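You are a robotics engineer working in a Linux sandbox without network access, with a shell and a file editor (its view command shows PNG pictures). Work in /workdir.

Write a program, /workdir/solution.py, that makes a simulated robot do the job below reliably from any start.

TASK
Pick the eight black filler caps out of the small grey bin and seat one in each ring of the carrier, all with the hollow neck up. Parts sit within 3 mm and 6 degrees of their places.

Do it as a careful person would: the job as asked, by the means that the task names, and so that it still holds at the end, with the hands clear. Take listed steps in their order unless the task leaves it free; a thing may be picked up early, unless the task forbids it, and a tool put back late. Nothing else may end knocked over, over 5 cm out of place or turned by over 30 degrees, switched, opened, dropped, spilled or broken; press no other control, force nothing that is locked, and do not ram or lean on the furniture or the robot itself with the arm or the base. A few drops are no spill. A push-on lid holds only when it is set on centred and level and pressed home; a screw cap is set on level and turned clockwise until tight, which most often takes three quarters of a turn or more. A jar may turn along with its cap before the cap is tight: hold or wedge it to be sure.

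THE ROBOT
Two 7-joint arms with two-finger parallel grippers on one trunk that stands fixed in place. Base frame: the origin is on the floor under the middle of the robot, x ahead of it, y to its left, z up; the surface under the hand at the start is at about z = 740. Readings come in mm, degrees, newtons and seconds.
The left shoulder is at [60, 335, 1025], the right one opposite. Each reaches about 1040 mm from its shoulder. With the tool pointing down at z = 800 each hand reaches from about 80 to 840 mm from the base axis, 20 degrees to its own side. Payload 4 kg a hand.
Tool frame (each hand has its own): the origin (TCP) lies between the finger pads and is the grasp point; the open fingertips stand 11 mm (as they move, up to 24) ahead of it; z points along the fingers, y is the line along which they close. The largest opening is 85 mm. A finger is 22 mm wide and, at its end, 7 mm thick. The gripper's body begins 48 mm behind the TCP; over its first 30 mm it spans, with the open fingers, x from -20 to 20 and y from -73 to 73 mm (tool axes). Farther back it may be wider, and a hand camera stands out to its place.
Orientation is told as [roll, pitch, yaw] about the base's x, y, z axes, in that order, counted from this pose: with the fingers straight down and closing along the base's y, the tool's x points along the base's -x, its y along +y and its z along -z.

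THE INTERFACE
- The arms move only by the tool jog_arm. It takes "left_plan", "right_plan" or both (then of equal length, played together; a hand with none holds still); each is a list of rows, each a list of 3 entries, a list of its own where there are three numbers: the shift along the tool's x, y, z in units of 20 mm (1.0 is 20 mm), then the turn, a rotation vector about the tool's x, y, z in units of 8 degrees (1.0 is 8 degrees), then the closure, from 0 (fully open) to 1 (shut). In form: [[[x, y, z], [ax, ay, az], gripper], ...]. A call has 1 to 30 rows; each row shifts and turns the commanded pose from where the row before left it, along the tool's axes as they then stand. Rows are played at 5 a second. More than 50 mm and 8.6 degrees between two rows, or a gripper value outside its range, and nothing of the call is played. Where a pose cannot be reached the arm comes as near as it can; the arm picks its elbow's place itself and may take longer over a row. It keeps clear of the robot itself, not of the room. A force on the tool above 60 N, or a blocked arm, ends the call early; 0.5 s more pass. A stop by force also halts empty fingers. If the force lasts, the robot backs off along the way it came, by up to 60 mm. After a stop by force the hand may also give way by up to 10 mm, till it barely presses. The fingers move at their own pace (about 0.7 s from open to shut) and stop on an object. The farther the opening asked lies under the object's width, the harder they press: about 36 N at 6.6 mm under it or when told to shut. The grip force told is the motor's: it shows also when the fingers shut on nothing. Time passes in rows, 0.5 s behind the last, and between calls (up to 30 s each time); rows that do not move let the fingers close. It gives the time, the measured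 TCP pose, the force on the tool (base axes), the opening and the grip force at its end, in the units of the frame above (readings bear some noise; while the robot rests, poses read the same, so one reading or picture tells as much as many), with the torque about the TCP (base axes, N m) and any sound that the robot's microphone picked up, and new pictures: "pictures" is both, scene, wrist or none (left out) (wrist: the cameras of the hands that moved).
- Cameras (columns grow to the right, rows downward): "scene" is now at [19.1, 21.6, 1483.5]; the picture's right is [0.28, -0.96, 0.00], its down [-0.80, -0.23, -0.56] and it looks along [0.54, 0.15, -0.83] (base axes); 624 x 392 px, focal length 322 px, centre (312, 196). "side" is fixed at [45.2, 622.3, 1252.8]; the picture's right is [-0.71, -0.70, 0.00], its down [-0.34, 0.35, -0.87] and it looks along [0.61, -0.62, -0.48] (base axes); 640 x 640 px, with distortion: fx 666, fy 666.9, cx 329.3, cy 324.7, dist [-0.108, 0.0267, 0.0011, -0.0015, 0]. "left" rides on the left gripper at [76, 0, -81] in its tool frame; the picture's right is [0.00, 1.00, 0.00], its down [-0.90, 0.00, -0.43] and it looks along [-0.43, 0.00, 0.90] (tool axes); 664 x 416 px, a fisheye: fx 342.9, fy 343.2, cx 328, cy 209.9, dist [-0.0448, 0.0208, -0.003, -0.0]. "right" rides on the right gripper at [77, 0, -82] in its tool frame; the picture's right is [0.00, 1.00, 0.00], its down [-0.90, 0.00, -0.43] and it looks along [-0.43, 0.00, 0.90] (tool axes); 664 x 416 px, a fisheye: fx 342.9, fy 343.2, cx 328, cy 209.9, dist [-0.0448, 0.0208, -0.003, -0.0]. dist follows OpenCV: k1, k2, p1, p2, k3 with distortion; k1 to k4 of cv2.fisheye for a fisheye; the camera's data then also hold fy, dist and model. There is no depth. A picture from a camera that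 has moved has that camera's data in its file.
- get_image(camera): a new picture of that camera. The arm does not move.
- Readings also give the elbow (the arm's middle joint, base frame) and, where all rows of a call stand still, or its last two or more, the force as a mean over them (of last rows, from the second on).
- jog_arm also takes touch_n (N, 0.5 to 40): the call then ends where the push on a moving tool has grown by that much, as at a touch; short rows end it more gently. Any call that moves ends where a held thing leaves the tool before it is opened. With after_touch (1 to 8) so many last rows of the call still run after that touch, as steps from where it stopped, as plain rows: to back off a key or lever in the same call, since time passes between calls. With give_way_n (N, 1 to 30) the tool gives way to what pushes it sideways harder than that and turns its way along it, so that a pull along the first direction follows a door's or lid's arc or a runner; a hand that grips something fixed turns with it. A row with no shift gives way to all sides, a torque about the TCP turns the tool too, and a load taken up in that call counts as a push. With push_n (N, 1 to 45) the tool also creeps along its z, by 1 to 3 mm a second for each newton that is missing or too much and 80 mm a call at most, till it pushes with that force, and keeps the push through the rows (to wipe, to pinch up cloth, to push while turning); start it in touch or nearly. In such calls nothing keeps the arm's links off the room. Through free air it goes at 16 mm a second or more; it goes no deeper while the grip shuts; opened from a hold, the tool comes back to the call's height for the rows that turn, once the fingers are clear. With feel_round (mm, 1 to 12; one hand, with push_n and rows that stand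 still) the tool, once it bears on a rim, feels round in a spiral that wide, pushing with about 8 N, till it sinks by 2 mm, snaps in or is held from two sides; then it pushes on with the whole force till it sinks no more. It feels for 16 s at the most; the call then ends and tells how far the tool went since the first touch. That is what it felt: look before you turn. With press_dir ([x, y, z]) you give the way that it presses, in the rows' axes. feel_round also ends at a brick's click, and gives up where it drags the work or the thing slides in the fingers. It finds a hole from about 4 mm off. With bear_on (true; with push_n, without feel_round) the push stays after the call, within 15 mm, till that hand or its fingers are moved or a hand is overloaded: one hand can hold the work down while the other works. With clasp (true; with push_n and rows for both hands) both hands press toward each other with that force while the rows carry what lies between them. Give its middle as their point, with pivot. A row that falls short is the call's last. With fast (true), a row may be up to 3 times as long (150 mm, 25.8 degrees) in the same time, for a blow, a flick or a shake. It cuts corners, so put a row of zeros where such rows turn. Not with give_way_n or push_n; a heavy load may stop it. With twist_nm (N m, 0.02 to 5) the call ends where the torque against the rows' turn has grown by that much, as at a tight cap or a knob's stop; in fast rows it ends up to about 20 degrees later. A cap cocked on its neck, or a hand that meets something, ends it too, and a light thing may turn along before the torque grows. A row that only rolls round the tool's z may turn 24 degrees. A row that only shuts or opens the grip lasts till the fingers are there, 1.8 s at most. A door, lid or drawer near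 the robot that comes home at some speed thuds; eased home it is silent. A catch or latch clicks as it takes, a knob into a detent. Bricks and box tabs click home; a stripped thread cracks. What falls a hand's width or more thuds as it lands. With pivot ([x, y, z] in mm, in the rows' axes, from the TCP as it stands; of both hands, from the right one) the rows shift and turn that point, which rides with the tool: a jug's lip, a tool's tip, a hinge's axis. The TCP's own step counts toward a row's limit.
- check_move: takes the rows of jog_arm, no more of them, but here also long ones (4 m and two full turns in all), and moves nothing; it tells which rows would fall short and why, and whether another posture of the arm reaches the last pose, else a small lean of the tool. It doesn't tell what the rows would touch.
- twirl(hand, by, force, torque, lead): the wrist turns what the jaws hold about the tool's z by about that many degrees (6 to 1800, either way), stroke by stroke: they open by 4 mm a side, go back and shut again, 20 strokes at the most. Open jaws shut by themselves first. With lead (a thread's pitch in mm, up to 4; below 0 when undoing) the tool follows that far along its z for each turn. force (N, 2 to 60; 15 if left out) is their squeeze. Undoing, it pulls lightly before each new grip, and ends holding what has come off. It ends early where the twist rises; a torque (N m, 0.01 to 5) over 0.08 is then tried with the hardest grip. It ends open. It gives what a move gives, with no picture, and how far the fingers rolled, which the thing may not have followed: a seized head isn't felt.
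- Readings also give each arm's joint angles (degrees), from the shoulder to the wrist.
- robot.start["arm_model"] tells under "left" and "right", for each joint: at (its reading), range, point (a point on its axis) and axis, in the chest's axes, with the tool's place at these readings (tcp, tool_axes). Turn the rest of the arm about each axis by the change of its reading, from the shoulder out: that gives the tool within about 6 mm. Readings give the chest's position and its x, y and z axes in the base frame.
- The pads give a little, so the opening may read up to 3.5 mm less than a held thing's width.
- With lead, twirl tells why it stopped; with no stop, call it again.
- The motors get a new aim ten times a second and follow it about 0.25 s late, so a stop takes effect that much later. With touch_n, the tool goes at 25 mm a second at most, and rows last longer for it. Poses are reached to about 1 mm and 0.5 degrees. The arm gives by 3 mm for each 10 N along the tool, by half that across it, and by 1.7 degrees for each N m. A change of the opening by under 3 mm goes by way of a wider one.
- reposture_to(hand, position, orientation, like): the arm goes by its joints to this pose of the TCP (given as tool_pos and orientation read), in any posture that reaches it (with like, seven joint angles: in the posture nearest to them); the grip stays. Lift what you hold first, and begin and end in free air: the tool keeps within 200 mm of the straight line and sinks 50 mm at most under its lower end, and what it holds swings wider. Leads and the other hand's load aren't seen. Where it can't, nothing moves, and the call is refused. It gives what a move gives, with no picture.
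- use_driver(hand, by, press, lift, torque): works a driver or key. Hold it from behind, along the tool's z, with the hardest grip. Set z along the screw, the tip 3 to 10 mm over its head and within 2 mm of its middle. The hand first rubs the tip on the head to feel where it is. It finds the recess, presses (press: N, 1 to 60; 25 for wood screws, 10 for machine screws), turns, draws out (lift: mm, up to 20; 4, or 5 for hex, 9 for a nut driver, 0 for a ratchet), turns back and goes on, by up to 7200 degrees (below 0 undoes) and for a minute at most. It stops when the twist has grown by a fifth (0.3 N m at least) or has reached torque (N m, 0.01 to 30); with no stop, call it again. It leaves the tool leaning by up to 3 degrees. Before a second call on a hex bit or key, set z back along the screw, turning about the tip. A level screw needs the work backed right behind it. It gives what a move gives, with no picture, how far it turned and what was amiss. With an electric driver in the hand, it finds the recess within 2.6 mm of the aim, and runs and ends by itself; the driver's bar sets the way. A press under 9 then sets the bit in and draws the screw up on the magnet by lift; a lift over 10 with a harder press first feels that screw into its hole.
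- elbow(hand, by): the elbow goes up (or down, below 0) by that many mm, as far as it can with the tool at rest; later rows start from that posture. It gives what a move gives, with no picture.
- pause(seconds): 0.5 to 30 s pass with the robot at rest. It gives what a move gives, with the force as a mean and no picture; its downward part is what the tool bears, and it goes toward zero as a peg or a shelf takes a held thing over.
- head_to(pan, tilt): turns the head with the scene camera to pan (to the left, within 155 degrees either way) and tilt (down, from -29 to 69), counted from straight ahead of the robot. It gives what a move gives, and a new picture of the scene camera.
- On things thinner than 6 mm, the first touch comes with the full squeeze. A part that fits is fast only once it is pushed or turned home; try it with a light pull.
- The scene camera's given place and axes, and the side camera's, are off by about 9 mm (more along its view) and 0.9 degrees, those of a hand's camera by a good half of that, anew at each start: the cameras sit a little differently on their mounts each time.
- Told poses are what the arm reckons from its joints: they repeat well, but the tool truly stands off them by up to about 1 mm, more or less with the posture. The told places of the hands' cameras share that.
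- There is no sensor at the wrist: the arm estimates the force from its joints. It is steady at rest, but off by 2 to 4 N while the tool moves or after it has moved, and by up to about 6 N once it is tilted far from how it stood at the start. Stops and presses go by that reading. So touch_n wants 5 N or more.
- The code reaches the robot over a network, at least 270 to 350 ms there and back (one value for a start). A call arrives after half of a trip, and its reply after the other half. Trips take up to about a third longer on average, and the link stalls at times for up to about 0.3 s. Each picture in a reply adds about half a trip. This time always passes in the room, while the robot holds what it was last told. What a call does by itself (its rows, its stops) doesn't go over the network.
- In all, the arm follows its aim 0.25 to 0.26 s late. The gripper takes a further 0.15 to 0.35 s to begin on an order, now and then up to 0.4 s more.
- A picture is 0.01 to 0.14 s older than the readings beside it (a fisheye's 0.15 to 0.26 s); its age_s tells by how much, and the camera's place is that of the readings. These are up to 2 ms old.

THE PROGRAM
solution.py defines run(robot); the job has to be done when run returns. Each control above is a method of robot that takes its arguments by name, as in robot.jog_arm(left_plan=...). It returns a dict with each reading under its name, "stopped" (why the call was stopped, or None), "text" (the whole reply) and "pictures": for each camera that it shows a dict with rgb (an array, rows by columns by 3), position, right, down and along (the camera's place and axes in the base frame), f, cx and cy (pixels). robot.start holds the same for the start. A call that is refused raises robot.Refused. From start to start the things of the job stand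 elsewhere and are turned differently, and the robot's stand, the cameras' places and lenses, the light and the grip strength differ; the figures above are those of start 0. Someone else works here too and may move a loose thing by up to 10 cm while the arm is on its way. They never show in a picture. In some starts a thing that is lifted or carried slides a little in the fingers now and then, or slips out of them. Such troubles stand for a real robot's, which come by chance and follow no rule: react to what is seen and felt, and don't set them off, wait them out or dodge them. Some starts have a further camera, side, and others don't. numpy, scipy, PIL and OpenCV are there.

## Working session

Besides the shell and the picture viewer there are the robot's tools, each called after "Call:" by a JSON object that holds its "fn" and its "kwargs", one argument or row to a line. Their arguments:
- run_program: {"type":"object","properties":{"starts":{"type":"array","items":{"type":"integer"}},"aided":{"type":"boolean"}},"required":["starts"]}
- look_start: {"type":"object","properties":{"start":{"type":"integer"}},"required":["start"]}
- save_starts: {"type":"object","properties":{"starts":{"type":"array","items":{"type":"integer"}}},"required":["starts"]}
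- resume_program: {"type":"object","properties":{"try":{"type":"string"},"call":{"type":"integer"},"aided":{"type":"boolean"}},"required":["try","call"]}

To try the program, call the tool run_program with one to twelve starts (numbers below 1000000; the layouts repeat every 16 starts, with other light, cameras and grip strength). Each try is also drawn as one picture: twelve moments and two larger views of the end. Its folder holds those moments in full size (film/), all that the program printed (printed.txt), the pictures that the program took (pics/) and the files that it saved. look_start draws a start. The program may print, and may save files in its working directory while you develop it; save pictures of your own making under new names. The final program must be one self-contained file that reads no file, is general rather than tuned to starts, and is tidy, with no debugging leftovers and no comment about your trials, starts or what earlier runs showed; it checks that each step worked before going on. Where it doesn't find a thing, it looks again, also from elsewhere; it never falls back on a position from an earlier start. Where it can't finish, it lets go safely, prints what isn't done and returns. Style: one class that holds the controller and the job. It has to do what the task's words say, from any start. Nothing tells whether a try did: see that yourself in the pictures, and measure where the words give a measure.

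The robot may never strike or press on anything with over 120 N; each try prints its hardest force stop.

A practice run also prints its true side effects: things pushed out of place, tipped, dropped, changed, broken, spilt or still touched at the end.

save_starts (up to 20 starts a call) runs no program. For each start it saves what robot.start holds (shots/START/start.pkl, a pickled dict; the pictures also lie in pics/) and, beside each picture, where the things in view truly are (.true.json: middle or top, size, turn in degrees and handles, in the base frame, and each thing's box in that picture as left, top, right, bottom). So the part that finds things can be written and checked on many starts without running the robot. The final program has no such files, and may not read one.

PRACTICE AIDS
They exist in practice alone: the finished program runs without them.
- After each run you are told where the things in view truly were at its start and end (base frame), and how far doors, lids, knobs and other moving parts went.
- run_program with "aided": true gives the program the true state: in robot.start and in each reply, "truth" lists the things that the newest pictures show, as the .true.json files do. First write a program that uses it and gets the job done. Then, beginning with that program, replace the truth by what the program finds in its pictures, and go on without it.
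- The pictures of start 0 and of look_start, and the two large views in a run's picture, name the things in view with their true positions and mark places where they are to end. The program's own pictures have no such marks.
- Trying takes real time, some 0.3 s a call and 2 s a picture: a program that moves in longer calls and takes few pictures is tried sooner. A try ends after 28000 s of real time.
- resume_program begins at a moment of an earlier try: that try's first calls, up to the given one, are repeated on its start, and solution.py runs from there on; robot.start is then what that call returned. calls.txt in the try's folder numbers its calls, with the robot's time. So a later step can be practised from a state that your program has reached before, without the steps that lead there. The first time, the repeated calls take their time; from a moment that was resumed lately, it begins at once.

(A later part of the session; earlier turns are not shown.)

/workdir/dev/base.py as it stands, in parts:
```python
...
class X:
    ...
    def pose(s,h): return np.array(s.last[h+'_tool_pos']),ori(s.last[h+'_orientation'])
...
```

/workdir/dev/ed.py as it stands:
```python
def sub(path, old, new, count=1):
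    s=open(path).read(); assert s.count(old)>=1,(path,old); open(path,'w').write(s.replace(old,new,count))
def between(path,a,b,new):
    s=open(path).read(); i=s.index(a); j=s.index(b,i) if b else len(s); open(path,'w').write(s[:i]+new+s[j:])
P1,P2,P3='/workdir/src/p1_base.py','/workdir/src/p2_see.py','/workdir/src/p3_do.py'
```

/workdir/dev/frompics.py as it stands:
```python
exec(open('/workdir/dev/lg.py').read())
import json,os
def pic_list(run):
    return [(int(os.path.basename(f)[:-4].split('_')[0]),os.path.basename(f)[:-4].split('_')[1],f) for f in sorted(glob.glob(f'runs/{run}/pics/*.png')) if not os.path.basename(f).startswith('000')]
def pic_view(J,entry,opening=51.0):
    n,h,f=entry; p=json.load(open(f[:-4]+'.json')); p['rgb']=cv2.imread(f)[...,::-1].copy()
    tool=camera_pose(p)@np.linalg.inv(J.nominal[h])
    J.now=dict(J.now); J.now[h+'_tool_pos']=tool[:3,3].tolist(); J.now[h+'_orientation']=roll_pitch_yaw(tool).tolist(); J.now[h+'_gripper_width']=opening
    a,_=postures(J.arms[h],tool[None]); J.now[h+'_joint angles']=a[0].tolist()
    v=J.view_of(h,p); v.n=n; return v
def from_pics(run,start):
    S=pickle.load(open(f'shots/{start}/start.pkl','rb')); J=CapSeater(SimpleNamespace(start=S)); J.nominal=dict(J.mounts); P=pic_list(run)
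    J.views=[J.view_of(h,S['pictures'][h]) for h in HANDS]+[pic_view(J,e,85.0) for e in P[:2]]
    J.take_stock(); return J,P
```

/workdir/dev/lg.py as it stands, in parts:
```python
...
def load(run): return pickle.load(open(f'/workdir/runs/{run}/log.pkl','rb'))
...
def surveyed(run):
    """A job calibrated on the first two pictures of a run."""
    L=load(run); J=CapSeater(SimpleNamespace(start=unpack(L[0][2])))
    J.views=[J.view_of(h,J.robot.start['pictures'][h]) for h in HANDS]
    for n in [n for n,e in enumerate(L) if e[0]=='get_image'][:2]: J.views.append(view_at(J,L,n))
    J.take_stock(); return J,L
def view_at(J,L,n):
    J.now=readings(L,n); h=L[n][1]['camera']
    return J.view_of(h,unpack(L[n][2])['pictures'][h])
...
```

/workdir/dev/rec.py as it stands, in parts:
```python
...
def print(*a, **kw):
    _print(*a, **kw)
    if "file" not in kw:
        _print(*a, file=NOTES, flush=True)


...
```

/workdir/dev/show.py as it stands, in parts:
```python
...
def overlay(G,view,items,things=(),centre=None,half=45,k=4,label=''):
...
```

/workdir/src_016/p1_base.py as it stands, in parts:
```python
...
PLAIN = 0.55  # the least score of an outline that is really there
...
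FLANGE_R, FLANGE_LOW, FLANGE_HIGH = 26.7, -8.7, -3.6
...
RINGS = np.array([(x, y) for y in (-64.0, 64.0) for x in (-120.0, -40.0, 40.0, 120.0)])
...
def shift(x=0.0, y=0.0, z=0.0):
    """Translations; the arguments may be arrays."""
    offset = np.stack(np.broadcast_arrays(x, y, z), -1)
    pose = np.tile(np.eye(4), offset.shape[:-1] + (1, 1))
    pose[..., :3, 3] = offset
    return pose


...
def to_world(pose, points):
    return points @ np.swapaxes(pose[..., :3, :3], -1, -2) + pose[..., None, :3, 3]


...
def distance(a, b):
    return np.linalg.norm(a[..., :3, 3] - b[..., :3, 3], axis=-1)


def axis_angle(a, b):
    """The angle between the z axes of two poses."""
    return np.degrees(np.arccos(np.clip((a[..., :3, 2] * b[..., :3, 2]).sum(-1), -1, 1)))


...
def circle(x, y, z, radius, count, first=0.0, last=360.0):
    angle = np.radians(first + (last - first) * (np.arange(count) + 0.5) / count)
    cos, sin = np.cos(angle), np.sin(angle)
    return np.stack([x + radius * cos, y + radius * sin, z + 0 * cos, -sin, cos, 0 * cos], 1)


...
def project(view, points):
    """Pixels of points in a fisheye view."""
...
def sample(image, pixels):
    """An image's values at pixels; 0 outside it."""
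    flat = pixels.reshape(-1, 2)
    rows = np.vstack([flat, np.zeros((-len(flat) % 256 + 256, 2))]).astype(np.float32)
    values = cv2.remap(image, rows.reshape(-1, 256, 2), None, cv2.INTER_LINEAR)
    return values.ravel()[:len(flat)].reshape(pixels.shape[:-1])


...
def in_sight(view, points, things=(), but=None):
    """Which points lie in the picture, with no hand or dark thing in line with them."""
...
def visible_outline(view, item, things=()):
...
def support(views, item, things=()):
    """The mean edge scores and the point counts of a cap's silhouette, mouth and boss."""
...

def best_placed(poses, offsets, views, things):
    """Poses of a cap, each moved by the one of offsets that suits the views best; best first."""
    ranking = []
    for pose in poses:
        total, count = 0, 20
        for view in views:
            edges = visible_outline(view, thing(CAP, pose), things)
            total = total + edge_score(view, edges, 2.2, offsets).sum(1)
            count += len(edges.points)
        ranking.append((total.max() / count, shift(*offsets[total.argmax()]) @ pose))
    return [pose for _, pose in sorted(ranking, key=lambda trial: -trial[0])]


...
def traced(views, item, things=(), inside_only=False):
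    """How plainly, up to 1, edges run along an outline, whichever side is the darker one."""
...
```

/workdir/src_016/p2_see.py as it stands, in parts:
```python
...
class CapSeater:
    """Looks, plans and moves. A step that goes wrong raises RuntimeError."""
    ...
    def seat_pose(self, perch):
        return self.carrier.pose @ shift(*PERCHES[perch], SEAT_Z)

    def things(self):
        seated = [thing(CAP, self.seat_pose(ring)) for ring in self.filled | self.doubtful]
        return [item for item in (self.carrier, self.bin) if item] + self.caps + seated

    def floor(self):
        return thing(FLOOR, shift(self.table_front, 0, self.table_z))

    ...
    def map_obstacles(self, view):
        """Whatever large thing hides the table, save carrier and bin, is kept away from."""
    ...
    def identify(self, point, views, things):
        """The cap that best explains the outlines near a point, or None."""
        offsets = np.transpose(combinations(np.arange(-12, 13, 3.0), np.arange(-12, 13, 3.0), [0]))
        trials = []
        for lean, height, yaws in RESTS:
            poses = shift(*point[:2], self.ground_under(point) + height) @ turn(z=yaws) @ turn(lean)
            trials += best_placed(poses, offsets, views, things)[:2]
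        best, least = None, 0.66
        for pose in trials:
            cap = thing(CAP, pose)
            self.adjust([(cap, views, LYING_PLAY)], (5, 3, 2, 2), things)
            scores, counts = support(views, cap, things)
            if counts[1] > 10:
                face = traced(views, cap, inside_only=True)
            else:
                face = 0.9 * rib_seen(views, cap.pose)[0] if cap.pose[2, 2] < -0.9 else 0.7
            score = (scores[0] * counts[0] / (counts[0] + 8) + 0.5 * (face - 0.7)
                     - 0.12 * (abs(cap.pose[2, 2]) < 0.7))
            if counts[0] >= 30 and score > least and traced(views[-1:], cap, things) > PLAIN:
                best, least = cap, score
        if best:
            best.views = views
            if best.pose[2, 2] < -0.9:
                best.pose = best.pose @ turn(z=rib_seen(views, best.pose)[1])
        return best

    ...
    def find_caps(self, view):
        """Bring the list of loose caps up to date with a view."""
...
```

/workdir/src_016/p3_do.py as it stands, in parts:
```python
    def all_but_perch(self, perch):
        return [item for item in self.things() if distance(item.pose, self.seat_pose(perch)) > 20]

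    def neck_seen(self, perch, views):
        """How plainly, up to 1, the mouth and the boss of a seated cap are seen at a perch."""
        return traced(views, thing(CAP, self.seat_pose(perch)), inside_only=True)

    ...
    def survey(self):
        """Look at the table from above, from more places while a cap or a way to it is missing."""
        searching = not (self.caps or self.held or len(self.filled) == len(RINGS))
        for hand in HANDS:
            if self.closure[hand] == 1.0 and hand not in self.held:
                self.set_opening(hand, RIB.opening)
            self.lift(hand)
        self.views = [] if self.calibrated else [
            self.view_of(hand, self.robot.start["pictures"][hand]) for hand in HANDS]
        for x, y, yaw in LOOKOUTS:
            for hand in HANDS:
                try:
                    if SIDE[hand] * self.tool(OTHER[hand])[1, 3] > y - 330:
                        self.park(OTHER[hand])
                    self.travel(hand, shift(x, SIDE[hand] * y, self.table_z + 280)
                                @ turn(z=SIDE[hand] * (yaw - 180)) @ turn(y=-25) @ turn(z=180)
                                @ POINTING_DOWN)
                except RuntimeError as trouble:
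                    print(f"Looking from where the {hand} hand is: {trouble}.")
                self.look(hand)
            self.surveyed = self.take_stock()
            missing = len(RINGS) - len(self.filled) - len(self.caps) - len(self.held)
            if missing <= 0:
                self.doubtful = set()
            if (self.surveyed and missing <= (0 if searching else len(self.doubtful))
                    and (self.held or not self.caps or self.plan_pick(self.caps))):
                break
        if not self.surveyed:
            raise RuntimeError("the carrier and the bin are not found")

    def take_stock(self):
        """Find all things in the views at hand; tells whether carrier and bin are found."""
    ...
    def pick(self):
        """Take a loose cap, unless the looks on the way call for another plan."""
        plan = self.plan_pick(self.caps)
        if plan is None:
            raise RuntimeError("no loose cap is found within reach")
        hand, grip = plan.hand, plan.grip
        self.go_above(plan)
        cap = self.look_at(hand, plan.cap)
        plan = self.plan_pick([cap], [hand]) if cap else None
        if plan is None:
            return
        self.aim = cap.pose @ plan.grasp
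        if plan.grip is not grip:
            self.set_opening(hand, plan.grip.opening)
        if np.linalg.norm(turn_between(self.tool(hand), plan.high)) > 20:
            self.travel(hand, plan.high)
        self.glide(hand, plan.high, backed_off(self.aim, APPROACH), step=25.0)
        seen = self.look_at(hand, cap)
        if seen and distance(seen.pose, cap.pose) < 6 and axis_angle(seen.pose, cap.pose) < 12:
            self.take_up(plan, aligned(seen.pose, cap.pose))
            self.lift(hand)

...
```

View /workdir/v/e.png

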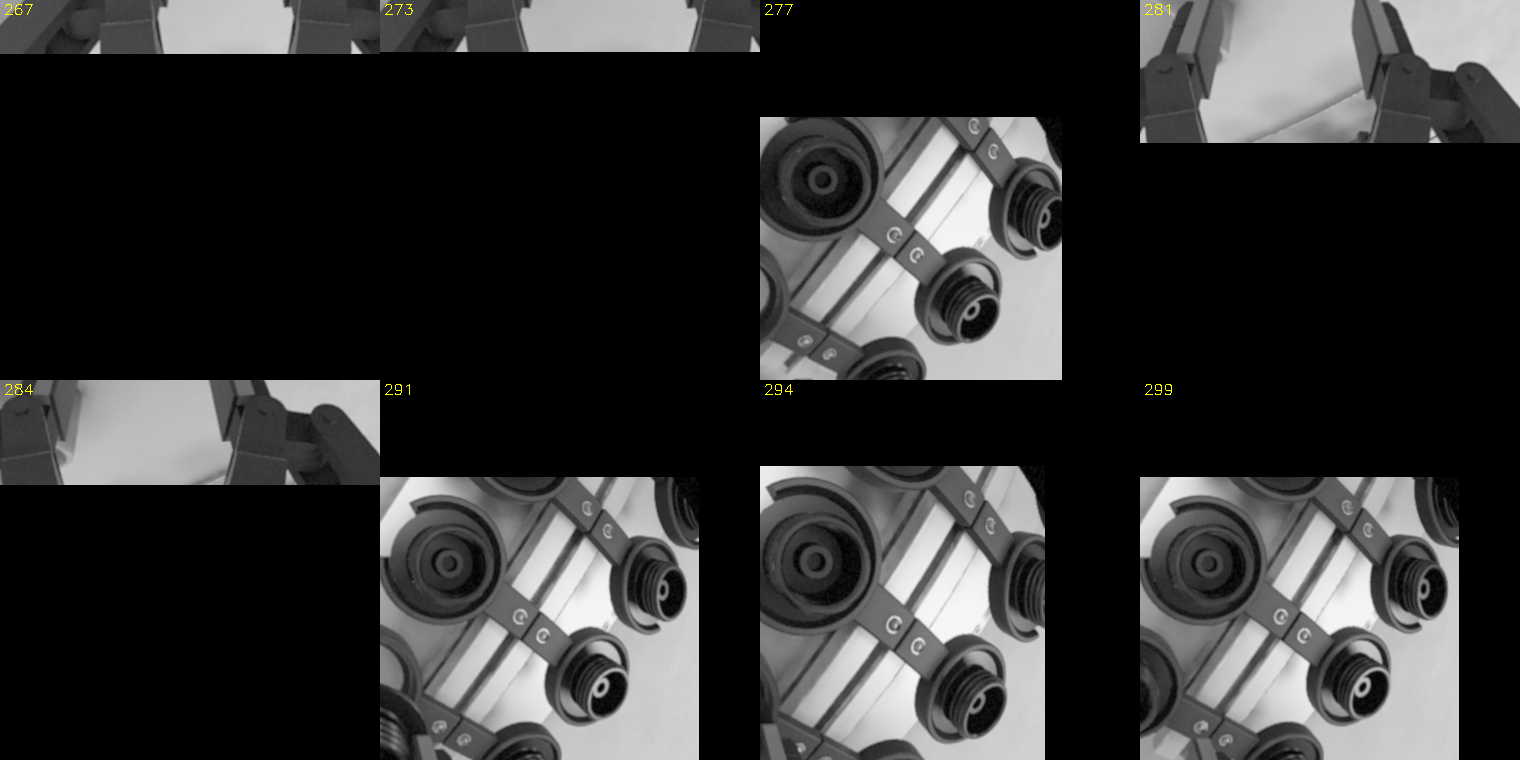

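```bash
cd /workdir; cat > dev/t_1025b.py <<'EOF'
exec(open('/workdir/dev/frompics.py').read())
J,P=from_pics('036_start1025',1025)
J.caps=[]; J.filled=set(range(8))
V=[pic_view(J,e,51.0 if e[1]=='left' else 63.0) for e in P if 303<=e[0]<=345]
J.views=[]
for i in range(0,12,2):
    J.views+=V[i:i+2]; t=time.process_time(); ok=J.take_stock()
    print(V[i].n,ok,sorted(J.filled),sorted(J.doubtful),[(c.pose[:3,3].round().tolist(),int(axis_angle(c.pose,shift()))) for c in J.caps],round(time.process_time()-t))
for r in range(8):
  if r in J.filled: continue
  seat, others = J.seat_pose(r), J.all_but_perch(r)
  middle = np.vstack([circle(0, 0, FLANGE_HIGH, radius, 12) for radius in (5, 12)]); points=to_world(seat, middle[:, :3])
  for v in V:
    s=in_sight(v,points,others)
    print(r,v.n,round(distance(v.pose,seat)),s.sum(),(sample(v.grey,project(v,points[s]))>0.3*np.percentile(v.grey,80)).sum(),round(J.neck_seen(r,[v]),2))
  ims=[show.overlay(G,v,[],centre=seat[:3,3],half=45,k=4,label=str(v.n)) for v in V if v.n in (303,309,324,332)]
cv2.imwrite('v/e.png',np.hstack(ims))
EOF
python3 dev/t_1025b.py
```

```text
303 True [0, 1, 2, 4, 5, 6, 7] [3, 10] [] 5
309 True [0, 1, 2, 4, 5, 6, 7] [3] [] 9
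316 True [0, 1, 2, 4, 5, 6, 7] [3] [] 23
324 True [0, 1, 2, 4, 5, 6, 7] [3] [] 34
332 True [0, 1, 2, 4, 5, 6, 7] [3] [] 42
341 True [0, 1, 2, 4, 5, 6, 7] [3] [] 44
3 303 389 4 0 0.23
3 306 647 0 0 0.0
3 309 352 24 0 0.9
3 313 670 0 0 0.0
3 316 470 0 0 0.0
3 321 588 0 0 0.0
3 324 360 3 0 0.25
3 328 826 0 0 0.0
3 332 403 24 0 0.87
3 336 610 0 0 0.0
3 341 534 0 0 0.0
3 345 705 0 0 0.0
```

View /workdir/v/e.png

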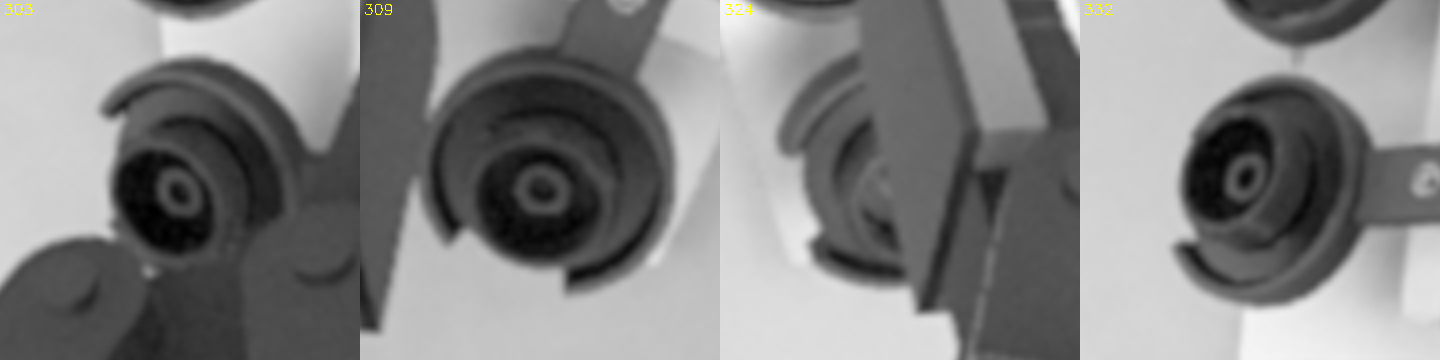

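```bash
cd /workdir; python3 - <<'EOF'
import cv2,numpy as np,json
ns=['557_right','560_right','568_left','571_right','576_left','579_left','587_left','590_right','595_right']
ims=[]
for n in ns:
    i=cv2.imread(f'runs/036_start1025/pics/{n}.png'); p=json.load(open(f'runs/036_start1025/pics/{n}.json'))
    i=cv2.resize((255*(i/255.)**.7).astype(np.uint8),(498,312)); cv2.putText(i,n+str([round(x) for x in p['position']]),(4,18),0,.55,(0,255,255),2); ims.append(i)
cv2.imwrite('v/e.png',np.vstack([np.hstack(ims[i:i+3]) for i in range(0,9,3)]))
EOF
sed -n '490,560p' runs/036_start1025/calls.txt | awk '{printf "%s:%s:%s  ", $1,$2,substr($4,1,4)}'
```

```text
490:2029.8:jog_  491:2031.1:paus  492:2031.5:get_  493:2033.9:jog_  494:2035.2:paus  495:2035.5:get_  496:2039.6:jog_  497:2041.6:jog_  498:2043.3:jog_  499:2045.3:jog_  500:2048.8:repo  501:2055.7:repo  502:2057.1:paus  503:2057.4:get_  504:2060.8:repo  505:2062.1:paus  506:2062.4:get_  507:2073.3:repo  508:2075.8:repo  509:2077.2:jog_  510:2078.6:paus  511:2078.8:get_  512:2080.8:jog_  513:2082.1:paus  514:2082.4:get_  515:2085.9:jog_  516:2088.1:jog_  517:2089.9:jog_  518:2091.9:jog_  519:2094.3:repo  520:2095.7:paus  521:2096.0:get_  522:2099.3:repo  523:2100.6:paus  524:2100.9:get_  525:2110.9:repo  526:2119.0:repo  527:2120.1:jog_  528:2121.4:paus  529:2121.7:get_  530:2128.3:repo  531:2133.9:repo  532:2134.9:jog_  533:2136.2:paus  534:2136.5:get_  535:2145.2:repo  536:2146.5:paus  537:2146.8:get_  538:2150.3:repo  539:2151.6:paus  540:2151.9:get_  541:2164.8:repo  542:2166.1:paus  543:2166.4:get_  544:2173.3:repo  545:2174.6:paus  546:2174.9:get_  547:2194.4:repo  548:2195.7:paus  549:2196.0:get_  550:2200.7:repo  551:2207.6:repo  552:2208.9:paus  553:2209.2:get_  554:2237.3:repo  555:2238.6:paus  556:2238.9:get_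  557:2243.8:repo  558:2245.1:paus  559:2245.4:get_  560:2281.6:repo  
```

View /workdir/v/e.png

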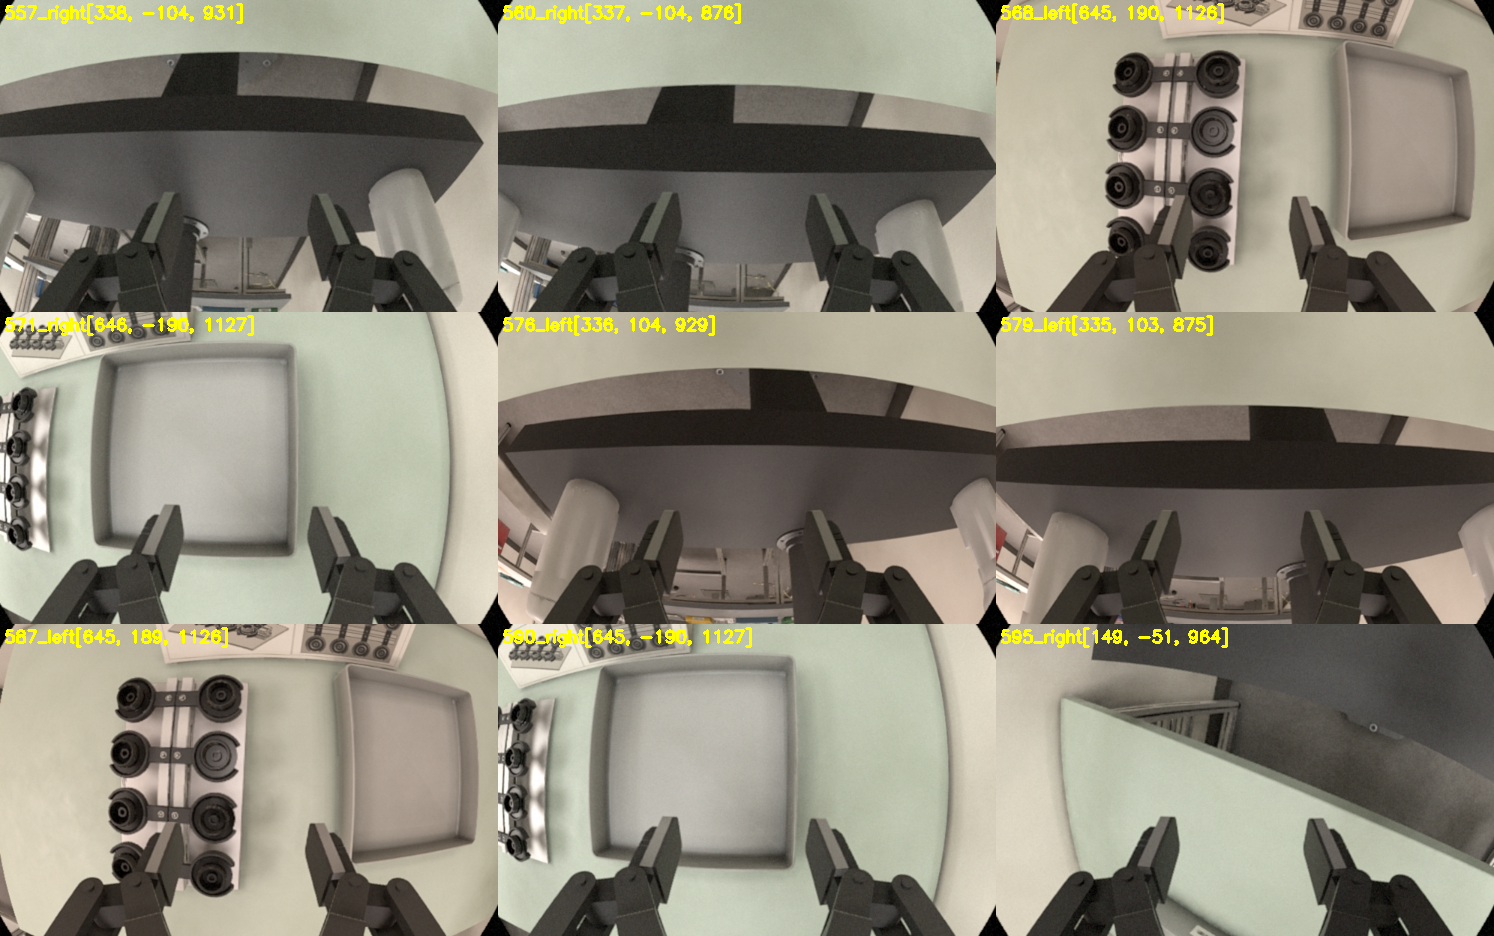

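```bash
cd /workdir; cat > dev/t_phantom.py <<'EOF'
"""Caps identified near the front edge in recorded views: real ones and phantoms."""
exec(open('/workdir/dev/frompics.py').read())
def near_only(J):
    orig=CapSeater.spots_in
    J.spots_in=lambda v: (lambda s: s[s[:,0]<345])(orig(J,v))
def trial(J,V,truths,name):
    near_only(J); real=ph=poss=0; out=[]
    for i,(v,T) in enumerate(zip(V,truths)):
        J.map_obstacles(v); J.views=V[max(0,i-2):i+1]; J.caps=[]
        J.find_caps(v)
        for c in J.caps:
            p=c.pose[:3,3]; eye=v.pose[:3,3]
            hit=eye[0]+(p[0]-eye[0])*(eye[2]-J.table_z)/(eye[2]-p[2])-J.table_front
            ok=any(np.linalg.norm(p-t)<20 for t in T)
            real+=ok; ph+=not ok; out.append((ok,hit))
            if not ok: print('  phantom',name,v.n,p,int(axis_angle(c.pose,shift())),'front',J.table_front,'sight lands',round(hit),len(c.views))
    print(name,'front',J.table_front,'real',real,'phantoms',ph,'real land at',sorted(round(h) for o,h in out if o)[:6],flush=True)
for run in sys.argv[1:]:
    if os.path.exists(f'runs/{run}/log.pkl'):
        J,L=surveyed(run); V=[];TT=[]
        for n,e in enumerate(L):
            if e[0]=='get_image' and e[2]['pictures'][e[1]['camera']]['position'][0]<600:
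                v=view_at(J,L,n); v.n=n; T=[np.array(t['centre']) for t in e[2].get('truth') or [] if 'cap' in t['name']]
                if any(t[2]>800 and t[0]<400 for t in T): continue
                V.append(v); TT.append(T)
    else:
        J,P=from_pics(run,int(run.split('start')[1])); J.filled=set(range(8))
        V=[v for v in (pic_view(J,e,57.0) for e in P if json.load(open(e[2][:-4]+'.json'))['position'][0]<560)]; TT=[[np.array([213,-69,763])] if '1010' in run else []]*len(V)
    trial(J,V,TT,run)
EOF
(timeout 560 python3 dev/t_phantom.py 036_start1025 > /tmp/p1.txt 2>&1 &) ; timeout 560 python3 dev/t_phantom.py 033_start200 033_start202 033_start205 034_start201 034_start210 033_start209 > /tmp/p2.txt 2>&1; sleep 5; cat /tmp/p1.txt /tmp/p2.txt | cut -c1-170
```

```text
  phantom 036_start1025 381 [ 240.8 -104.8  762.6] 113 front 236.0 sight lands -6 1
  phantom 036_start1025 424 [ 240.7 -104.5  762.6] 113 front 236.0 sight lands -7 1
  phantom 036_start1025 468 [ 240.5 -104.3  762.6] 113 front 236.0 sight lands -7 1
  phantom 036_start1025 510 [ 240.6 -104.7  762.6] 113 front 236.0 sight lands -7 1
  phantom 036_start1025 560 [241.  -67.  762.6] 113 front 236.0 sight lands -15 2
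  phantom 036_start1025 629 [239.  104.  762.6] 113 front 236.0 sight lands -8 1
  phantom 036_start1025 633 [ 240.5 -104.   762.6] 113 front 236.0 sight lands -7 1
  phantom 036_start1025 641 [240.7 -68.3 762.6] 113 front 236.0 sight lands -15 2
  phantom 036_start1025 740 [ 240.7 -103.4  762.6] 112 front 233.0 sight lands -13 2
036_start1025 front 233.0 real 0 phantoms 9 real land at []
033_start200 front 242.0 real 19 phantoms 0 real land at [11, 11, 11, 15, 15, 19]
033_start202 front 191.0 real 5 phantoms 0 real land at [-2, 0, 6, 6, 19]
033_start205 front 233.0 real 17 phantoms 0 real land at [4, 9, 14, 14, 14, 14]
034_start201 front 188.0 real 18 phantoms 0 real land at [11, 15, 15, 16, 16, 18]
034_start210 front 182.0 real 14 phantoms 0 real land at [20, 22, 22, 25, 26, 28]
033_start209 front 239.0 real 15 phantoms 0 real land at [17, 17, 28, 28, 29, 30]
```

```bash
cd /workdir; python3 - <<'EOF'
exec(open('dev/ed.py').read())
T='dev/t_phantom.py'
sub(T,"""            real+=ok;""","""            oth=[i for i in J.things() if i is not c]; sa,ca=support(c.views,c,oth); se,ce=support(c.views,c,oth+[J.floor()])
            E=[visible_outline(w,c,oth+[J.floor()]) for w in c.views]; N=np.vstack([e.normals[e.part==0] for e in E])
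            if VERB and (not ok or ce[0]<0.9*ca[0]): print('   ','real' if ok else 'PHAN',v.n,'x-front',round(p[0]-J.table_front),'lands',round(hit),'views',len(c.views),'all %.2f/%d excl %.2f/%d share %.2f normal %.2f'%(sa[0],ca[0],se[0],ce[0],ce[0]/ca[0],np.linalg.norm(N.mean(0))))
            real+=ok;""")
sub(T,"            if not ok: print","            if not ok and not VERB: print")
sub(T,"def near_only","VERB=os.environ.get('VERB')\ndef near_only")
EOF
export VERB=1; (timeout 560 python3 dev/t_phantom.py 036_start1025 029_start1010 > /tmp/p1.txt 2>&1 &) ; timeout 560 python3 dev/t_phantom.py 033_start200 033_start202 033_start205 034_start201 034_start210 033_start203 033_start204 033_start206 > /tmp/p2.txt 2>&1; sleep 20; cat /tmp/p1.txt; grep real /tmp/p2.txt | grep share | sort -k15 | awk '{print}' | sort -t' ' -k1,1 -s | awk '$14<0.75 || $16>0.4' | cut -c1-130; grep -v share /tmp/p2.txt; grep PHAN /tmp/p2.txt
```

```text
    PHAN 381 x-front 5 lands -6 views 1 all 0.57/68 excl 0.95/39 share 0.57 normal 0.87
    PHAN 424 x-front 5 lands -7 views 1 all 0.56/68 excl 0.94/39 share 0.57 normal 0.87
    PHAN 468 x-front 5 lands -7 views 1 all 0.55/68 excl 0.94/39 share 0.57 normal 0.87
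    PHAN 510 x-front 5 lands -7 views 1 all 0.55/68 excl 0.94/39 share 0.57 normal 0.87
    PHAN 560 x-front 5 lands -15 views 2 all 0.50/120 excl 0.90/57 share 0.47 normal 0.91
    PHAN 629 x-front 3 lands -8 views 1 all 0.56/68 excl 0.94/38 share 0.56 normal 0.89
    PHAN 633 x-front 5 lands -7 views 1 all 0.56/68 excl 0.94/39 share 0.57 normal 0.87
    PHAN 641 x-front 5 lands -15 views 2 all 0.46/113 excl 0.92/49 share 0.43 normal 0.89
    PHAN 740 x-front 8 lands -13 views 2 all 0.48/123 excl 0.90/64 share 0.52 normal 0.82
036_start1025 front 233.0 real 0 phantoms 9 real land at []
    real 543 x-front 15 lands -6 views 1 all 0.51/85 excl 0.95/39 share 0.46 normal 0.75
029_start1010 front 194.0 real 1 phantoms 0 real land at [-6]
    real 113 x-front 37 lands 37 views 3 all 0.68/225 excl 0.89/162 share 0.72 normal 0.16
    real 40 x-front 31 lands 14 views 3 all 0.72/229 excl 0.93/160 share 0.70 normal 0.16
    real 103 x-front 35 lands 15 views 3 all 0.53/219 excl 0.94/153 share 0.70 normal 0.17
    real 108 x-front 35 lands 35 views 3 all 0.53/217 excl 0.94/151 share 0.70 normal 0.17
    real 132 x-front 28 lands 34 views 3 all 0.69/185 excl 0.92/137 share 0.74 normal 0.17
    real 97 x-front 32 lands 26 views 1 all 0.56/81 excl 0.95/55 share 0.68 normal 0.17
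    real 51 x-front 32 lands 37 views 3 all 0.62/179 excl 0.87/128 share 0.72 normal 0.21
    real 108 x-front 37 lands 22 views 3 all 0.51/234 excl 0.77/153 share 0.65 normal 0.22
    real 58 x-front 36 lands 24 views 1 all 0.46/75 excl 0.94/50 share 0.67 normal 0.22
    real 162 x-front 36 lands 17 views 3 all 0.51/219 excl 0.91/154 share 0.70 normal 0.23
    real 101 x-front 32 lands 20 views 2 all 0.48/149 excl 0.89/98 share 0.66 normal 0.24
    real 127 x-front 28 lands 11 views 3 all 0.65/166 excl 0.88/119 share 0.72 normal 0.24
    real 29 x-front 19 lands 19 views 1 all 0.73/75 excl 0.97/46 share 0.61 normal 0.29
    real 68 x-front 36 lands 16 views 2 all 0.39/161 excl 0.94/97 share 0.60 normal 0.30
    real 71 x-front 36 lands 16 views 3 all 0.42/223 excl 0.96/138 share 0.62 normal 0.30
    real 74 x-front 23 lands 8 views 2 all 0.66/167 excl 0.90/92 share 0.55 normal 0.36
    real 153 x-front 22 lands 4 views 3 all 0.85/202 excl 0.92/146 share 0.72 normal 0.37
    real 39 x-front 43 lands 28 views 1 all 0.73/86 excl 0.84/73 share 0.85 normal 0.41
    real 44 x-front 43 lands 35 views 1 all 0.73/86 excl 0.84/73 share 0.85 normal 0.41
    real 64 x-front 23 lands 20 views 1 all 0.80/81 excl 0.97/52 share 0.64 normal 0.42
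    real 105 x-front 45 lands 26 views 1 all 0.78/79 excl 0.96/60 share 0.76 normal 0.43
    real 42 x-front 19 lands -2 views 3 all 0.36/219 excl 0.85/101 share 0.46 normal 0.43
    real 46 x-front 31 lands 15 views 3 all 0.55/186 excl 0.96/111 share 0.60 normal 0.43
    real 74 x-front 33 lands 21 views 1 all 0.89/84 excl 0.98/64 share 0.76 normal 0.43
    real 93 x-front 32 lands 26 views 3 all 0.68/219 excl 0.75/181 share 0.83 normal 0.43
    real 124 x-front 36 lands 22 views 1 all 0.67/83 excl 0.80/63 share 0.76 normal 0.44
    real 48 x-front 31 lands 18 views 2 all 0.39/147 excl 0.95/89 share 0.61 normal 0.45
    real 43 x-front 31 lands 15 views 2 all 0.56/122 excl 0.95/70 share 0.57 normal 0.47
    real 34 x-front 35 lands 20 views 2 all 0.59/153 excl 0.96/113 share 0.74 normal 0.48
    real 44 x-front 30 lands 21 views 2 all 0.43/145 excl 0.97/90 share 0.62 normal 0.49
    real 150 x-front 21 lands 9 views 1 all 0.56/84 excl 0.84/55 share 0.65 normal 0.51
    real 33 x-front 31 lands 11 views 1 all 0.51/53 excl 1.00/32 share 0.60 normal 0.51
    real 24 x-front 34 lands 21 views 1 all 0.54/70 excl 0.93/51 share 0.73 normal 0.53
    real 154 x-front 48 lands 34 views 1 all 0.70/60 excl 0.87/51 share 0.85 normal 0.56
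    real 77 x-front 21 lands 0 views 2 all 0.33/141 excl 0.99/59 share 0.42 normal 0.61
    real 101 x-front 22 lands 7 views 1 all 0.55/87 excl 0.94/57 share 0.66 normal 0.64
    real 127 x-front 25 lands 4 views 1 all 0.45/68 excl 0.89/40 share 0.59 normal 0.66
    real 98 x-front 22 lands 7 views 1 all 0.50/84 excl 0.96/54 share 0.64 normal 0.66
    real 63 x-front 21 lands 6 views 1 all 0.68/81 excl 1.00/50 share 0.62 normal 0.69
    real 80 x-front 21 lands 6 views 1 all 0.71/79 excl 1.00/50 share 0.63 normal 0.69
033_start200 front 242.0 real 19 phantoms 0 real land at [11, 11, 11, 15, 15, 19]
033_start202 front 191.0 real 5 phantoms 0 real land at [-2, 0, 6, 6, 19]
033_start205 front 233.0 real 17 phantoms 0 real land at [4, 9, 14, 14, 14, 14]
034_start201 front 188.0 real 18 phantoms 0 real land at [11, 15, 15, 16, 16, 18]
034_start210 front 182.0 real 14 phantoms 0 real land at [20, 22, 22, 25, 26, 28]
033_start203 front 188.0 real 12 phantoms 0 real land at [7, 7, 20, 21, 24, 25]
033_start204 front 188.0 real 17 phantoms 0 real land at [4, 4, 17, 17, 19, 26]
033_start206 front 185.0 real 13 phantoms 0 real land at [8, 20, 21, 21, 22, 26]
```

```bash
cd /workdir; python3 - <<'EOF'
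exec(open('dev/ed.py').read())
sub(P1,'''def best_placed(poses''','''def rounded(views, cap, things):
    """Whether the silhouette in sight bends so far that no straight edge can mimic it."""
    edges = [visible_outline(view, cap, things) for view in views]
    normals = np.vstack([each.normals[each.part == 0] for each in edges])
    return np.linalg.norm(normals.mean(0)) < 0.78


def best_placed(poses''')
sub(P2,'''            if counts[0] >= 30 and score > least and traced(views[-1:], cap, things) > PLAIN:
''','''            if (counts[0] >= 30 and score > least and cap.pose[0, 3] > self.table_front + 10
                    and rounded(views, cap, things) and traced(views[-1:], cap, things) > PLAIN):
''')
sub(P3,'''        searching = not (self.caps or self.held or len(self.filled) == len(RINGS))
''','''        searching = not (self.caps or self.held or len(self.filled) == len(RINGS))
        occupied = self.filled | self.doubtful
''')
sub(P3,'''            if missing <= 0:
                self.doubtful = set()
''','''            if missing <= 0:
                self.doubtful &= occupied
''')
sub(P3,'''        if plan is None:
            raise RuntimeError("no loose cap is found within reach")
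''','''        if plan is None:
            self.caps = []
            raise RuntimeError("no loose cap is found within reach")
''')
EOF
cat > dev/t_round.py <<'EOF'
"""How often the roundness guard turns down an outline that the other tests accept."""
exec(open('/workdir/dev/lg.py').read())
import os
orig=rounded; seen=[]
def rounded(views,cap,things):
    E=[visible_outline(v,cap,things) for v in views]
    seen.append((np.linalg.norm(np.vstack([e.normals[e.part==0] for e in E]).mean(0)),cap.pose[:3,3].copy(),int(axis_angle(cap.pose,shift())),len(views)))
    return orig(views,cap,things)
for run in sys.argv[1:]:
    seen.clear(); J,L=surveyed(run); first=len(J.caps)
    T=[np.array(t['centre']) for t in L[0][2]['truth'] if 'cap' in t['name']]
    for n in [n for n,e in enumerate(L) if e[0]=='get_image'][2:50:3]:
        v=view_at(J,L,n); J.views=[v]; J.caps=[]; J.find_caps(v)
    print(run,'first survey',first,'tested',len(seen),'over .7',[(round(m,2),p.round().tolist(),a,k,bool(any(np.linalg.norm(p-t)<12 for t in T))) for m,p,a,k in seen if m>0.7],flush=True)
EOF
ls -d runs/02[567]* | xargs -n1 basename > /tmp/rl; wc -l /tmp/rl
(timeout 560 python3 dev/t_round.py $(head -8 /tmp/rl) > /tmp/p1.txt 2>&1 &) ; timeout 560 python3 dev/t_round.py $(sed -n 9,16p /tmp/rl) > /tmp/p2.txt 2>&1; sleep 15; cat /tmp/p1.txt /tmp/p2.txt | cut -c1-260
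python3 - <<'EOF'
import cv2,numpy as np,json
ims=[]
for n in ['259_left','262_left','267_left']:
    i=cv2.imread(f'/workdir/runs/036_start1025/pics/{n}.png')
    i=cv2.resize((255*(i[120:,130:530]/255.)**.6).astype(np.uint8),None,fx=1.25,fy=1.25); cv2.putText(i,n,(4,18),0,.55,(0,255,255),2); ims.append(i)
cv2.imwrite('/workdir/v/e.png',np.hstack(ims))
EOF
```

```text
28 /tmp/rl
025_start200 first survey 8 tested 40 over .7 []
025_start201 first survey 8 tested 32 over .7 [(np.float64(0.7), [623.0, -206.0, 762.0], 18, 1, True)]
025_start202 first survey 8 tested 33 over .7 [(np.float64(0.78), [412.0, -40.0, 763.0], 113, 1, True), (np.float64(0.79), [412.0, -40.0, 763.0], 113, 1, True)]
025_start203 first survey 8 tested 41 over .7 [(np.float64(0.89), [765.0, 119.0, 757.0], 18, 1, False), (np.float64(0.79), [659.0, 235.0, 763.0], 18, 1, False)]
025_start204 first survey 8 tested 33 over .7 []
025_start205 first survey 8 tested 42 over .7 []
025_start206 first survey 8 tested 38 over .7 [(np.float64(0.77), [708.0, -257.0, 762.0], 0, 1, True)]
025_start208 first survey 8 tested 42 over .7 []
025_start209 first survey 8 tested 38 over .7 [(np.float64(0.8), [895.0, 426.0, 756.0], 18, 1, False), (np.float64(0.81), [896.0, 427.0, 756.0], 18, 1, False)]
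025_start210 first survey 8 tested 45 over .7 []
025_start211 first survey 8 tested 40 over .7 []
026_start212 first survey 8 tested 36 over .7 []
026_start213 first survey 8 tested 37 over .7 []
026_start214 first survey 8 tested 37 over .7 []
026_start215 first survey 8 tested 30 over .7 []
```

View /workdir/v/e.png

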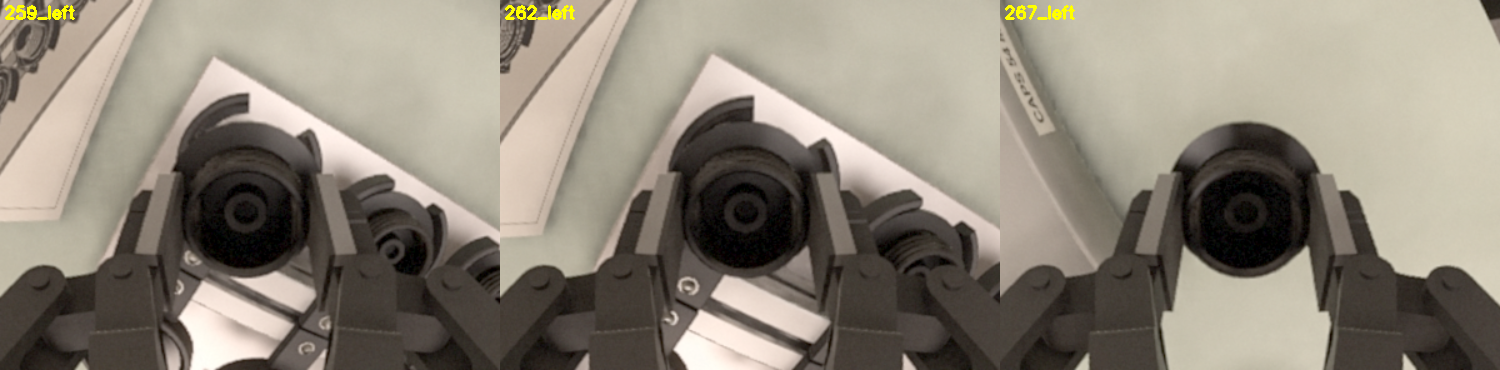

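```bash
cd /workdir; ls; ls dev; diff -u src_016/p2_see.py src/p2_see.py; diff -u src_016/p3_do.py src/p3_do.py; diff -u src_016/p1_base.py src/p1_base.py; cat dev/build.sh
```

```text
dev
pics
runs
shots
solution.py
src
src_008b
src_009
src_010
src_011
src_012
src_013
src_014
src_015
src_016
start0
v
base.py
build.sh
calls.py
cams0.pkl
collect.py
drops.py
ed.py
edge.py
ends.py
exp_rib.py
face_006_start1.pkl
face_006_start5.pkl
fit1.py
fit2.py
fit3.py
fit4.py
frompics.py
holds.py
hv.py
iktest.py
lg.py
lifts.py
on_cases.py
rec.py
refs.py
refs2.py
ribs.py
rv.py
seat_cases.py
show.py
snap.py
snap2.py
start0.py
t_1025.py
t_1025b.py
t_arm.py
t_close.py
t_edge.py
t_edge2.py
t_edge3.py
t_edgeon.py
t_empty.py
t_face.py
t_far.py
t_furn.py
t_glare.py
t_h2.py
t_hold.py
t_map.py
t_map2.py
t_on.py
t_on2.py
t_on3.py
t_out.py
t_phantom.py
t_plan.py
t_resurvey.py
t_rib.py
t_ring.py
t_ring2.py
t_ring3.py
t_round.py
t_seat.py
t_seat2.py
t_seat3.py
t_see.py
t_shape.py
t_slide.py
t_x.py
t_y.py
vis.py
viz.py
x_car.pkl
--- src_016/p2_see.py	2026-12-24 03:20:07.418355670 +0000
+++ src/p2_see.py	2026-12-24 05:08:11.316343340 +0000
@@ -207,7 +207,8 @@
                 face = 0.9 * rib_seen(views, cap.pose)[0] if cap.pose[2, 2] < -0.9 else 0.7
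             score = (scores[0] * counts[0] / (counts[0] + 8) + 0.5 * (face - 0.7)
                      - 0.12 * (abs(cap.pose[2, 2]) < 0.7))
-            if counts[0] >= 30 and score > least and traced(views[-1:], cap, things) > PLAIN:
+            if (counts[0] >= 30 and score > least and cap.pose[0, 3] > self.table_front + 10
+                    and rounded(views, cap, things) and traced(views[-1:], cap, things) > PLAIN):
                 best, least = cap, score
         if best:
             best.views = views
--- src_016/p3_do.py	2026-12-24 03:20:07.418444430 +0000
+++ src/p3_do.py	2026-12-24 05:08:11.316962780 +0000
@@ -70,6 +70,7 @@
     def survey(self):
         """Look at the table from above, from more places while a cap or a way to it is missing."""
         searching = not (self.caps or self.held or len(self.filled) == len(RINGS))
+        occupied = self.filled | self.doubtful
         for hand in HANDS:
             if self.closure[hand] == 1.0 and hand not in self.held:
                 self.set_opening(hand, RIB.opening)
@@ -90,7 +91,7 @@
             self.surveyed = self.take_stock()
             missing = len(RINGS) - len(self.filled) - len(self.caps) - len(self.held)
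             if missing <= 0:
-                self.doubtful = set()
+                self.doubtful &= occupied
             if (self.surveyed and missing <= (0 if searching else len(self.doubtful))
                     and (self.held or not self.caps or self.plan_pick(self.caps))):
                 break
@@ -414,6 +415,7 @@
         """Take a loose cap, unless the looks on the way call for another plan."""
         plan = self.plan_pick(self.caps)
         if plan is None:
+            self.caps = []
             raise RuntimeError("no loose cap is found within reach")
         hand, grip = plan.hand, plan.grip
         self.go_above(plan)
--- src_016/p1_base.py	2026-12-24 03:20:07.418306100 +0000
+++ src/p1_base.py	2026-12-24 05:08:11.316076360 +0000
@@ -577,6 +577,13 @@
     return sums / np.maximum(counts, 1), counts
 
 
+def rounded(views, cap, things):
+    """Whether the silhouette in sight bends so far that no straight edge can mimic it."""
+    edges = [visible_outline(view, cap, things) for view in views]
+    normals = np.vstack([each.normals[each.part == 0] for each in edges])
+    return np.linalg.norm(normals.mean(0)) < 0.78
+
+
 def best_placed(poses, offsets, views, things):
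     """Poses of a cap, each moved by the one of offsets that suits the views best; best first."""
     ranking = []
#!/bin/bash
cd /workdir
if [ "$1" = final ]; then cat src/p1_base.py src/p2_see.py src/p3_do.py > solution.py
else cat src/p1_base.py src/p2_see.py src/p3_do.py dev/rec.py > solution.py; fi
python3 -c "import ast;ast.parse(open('solution.py').read())" && wc -l solution.py
```

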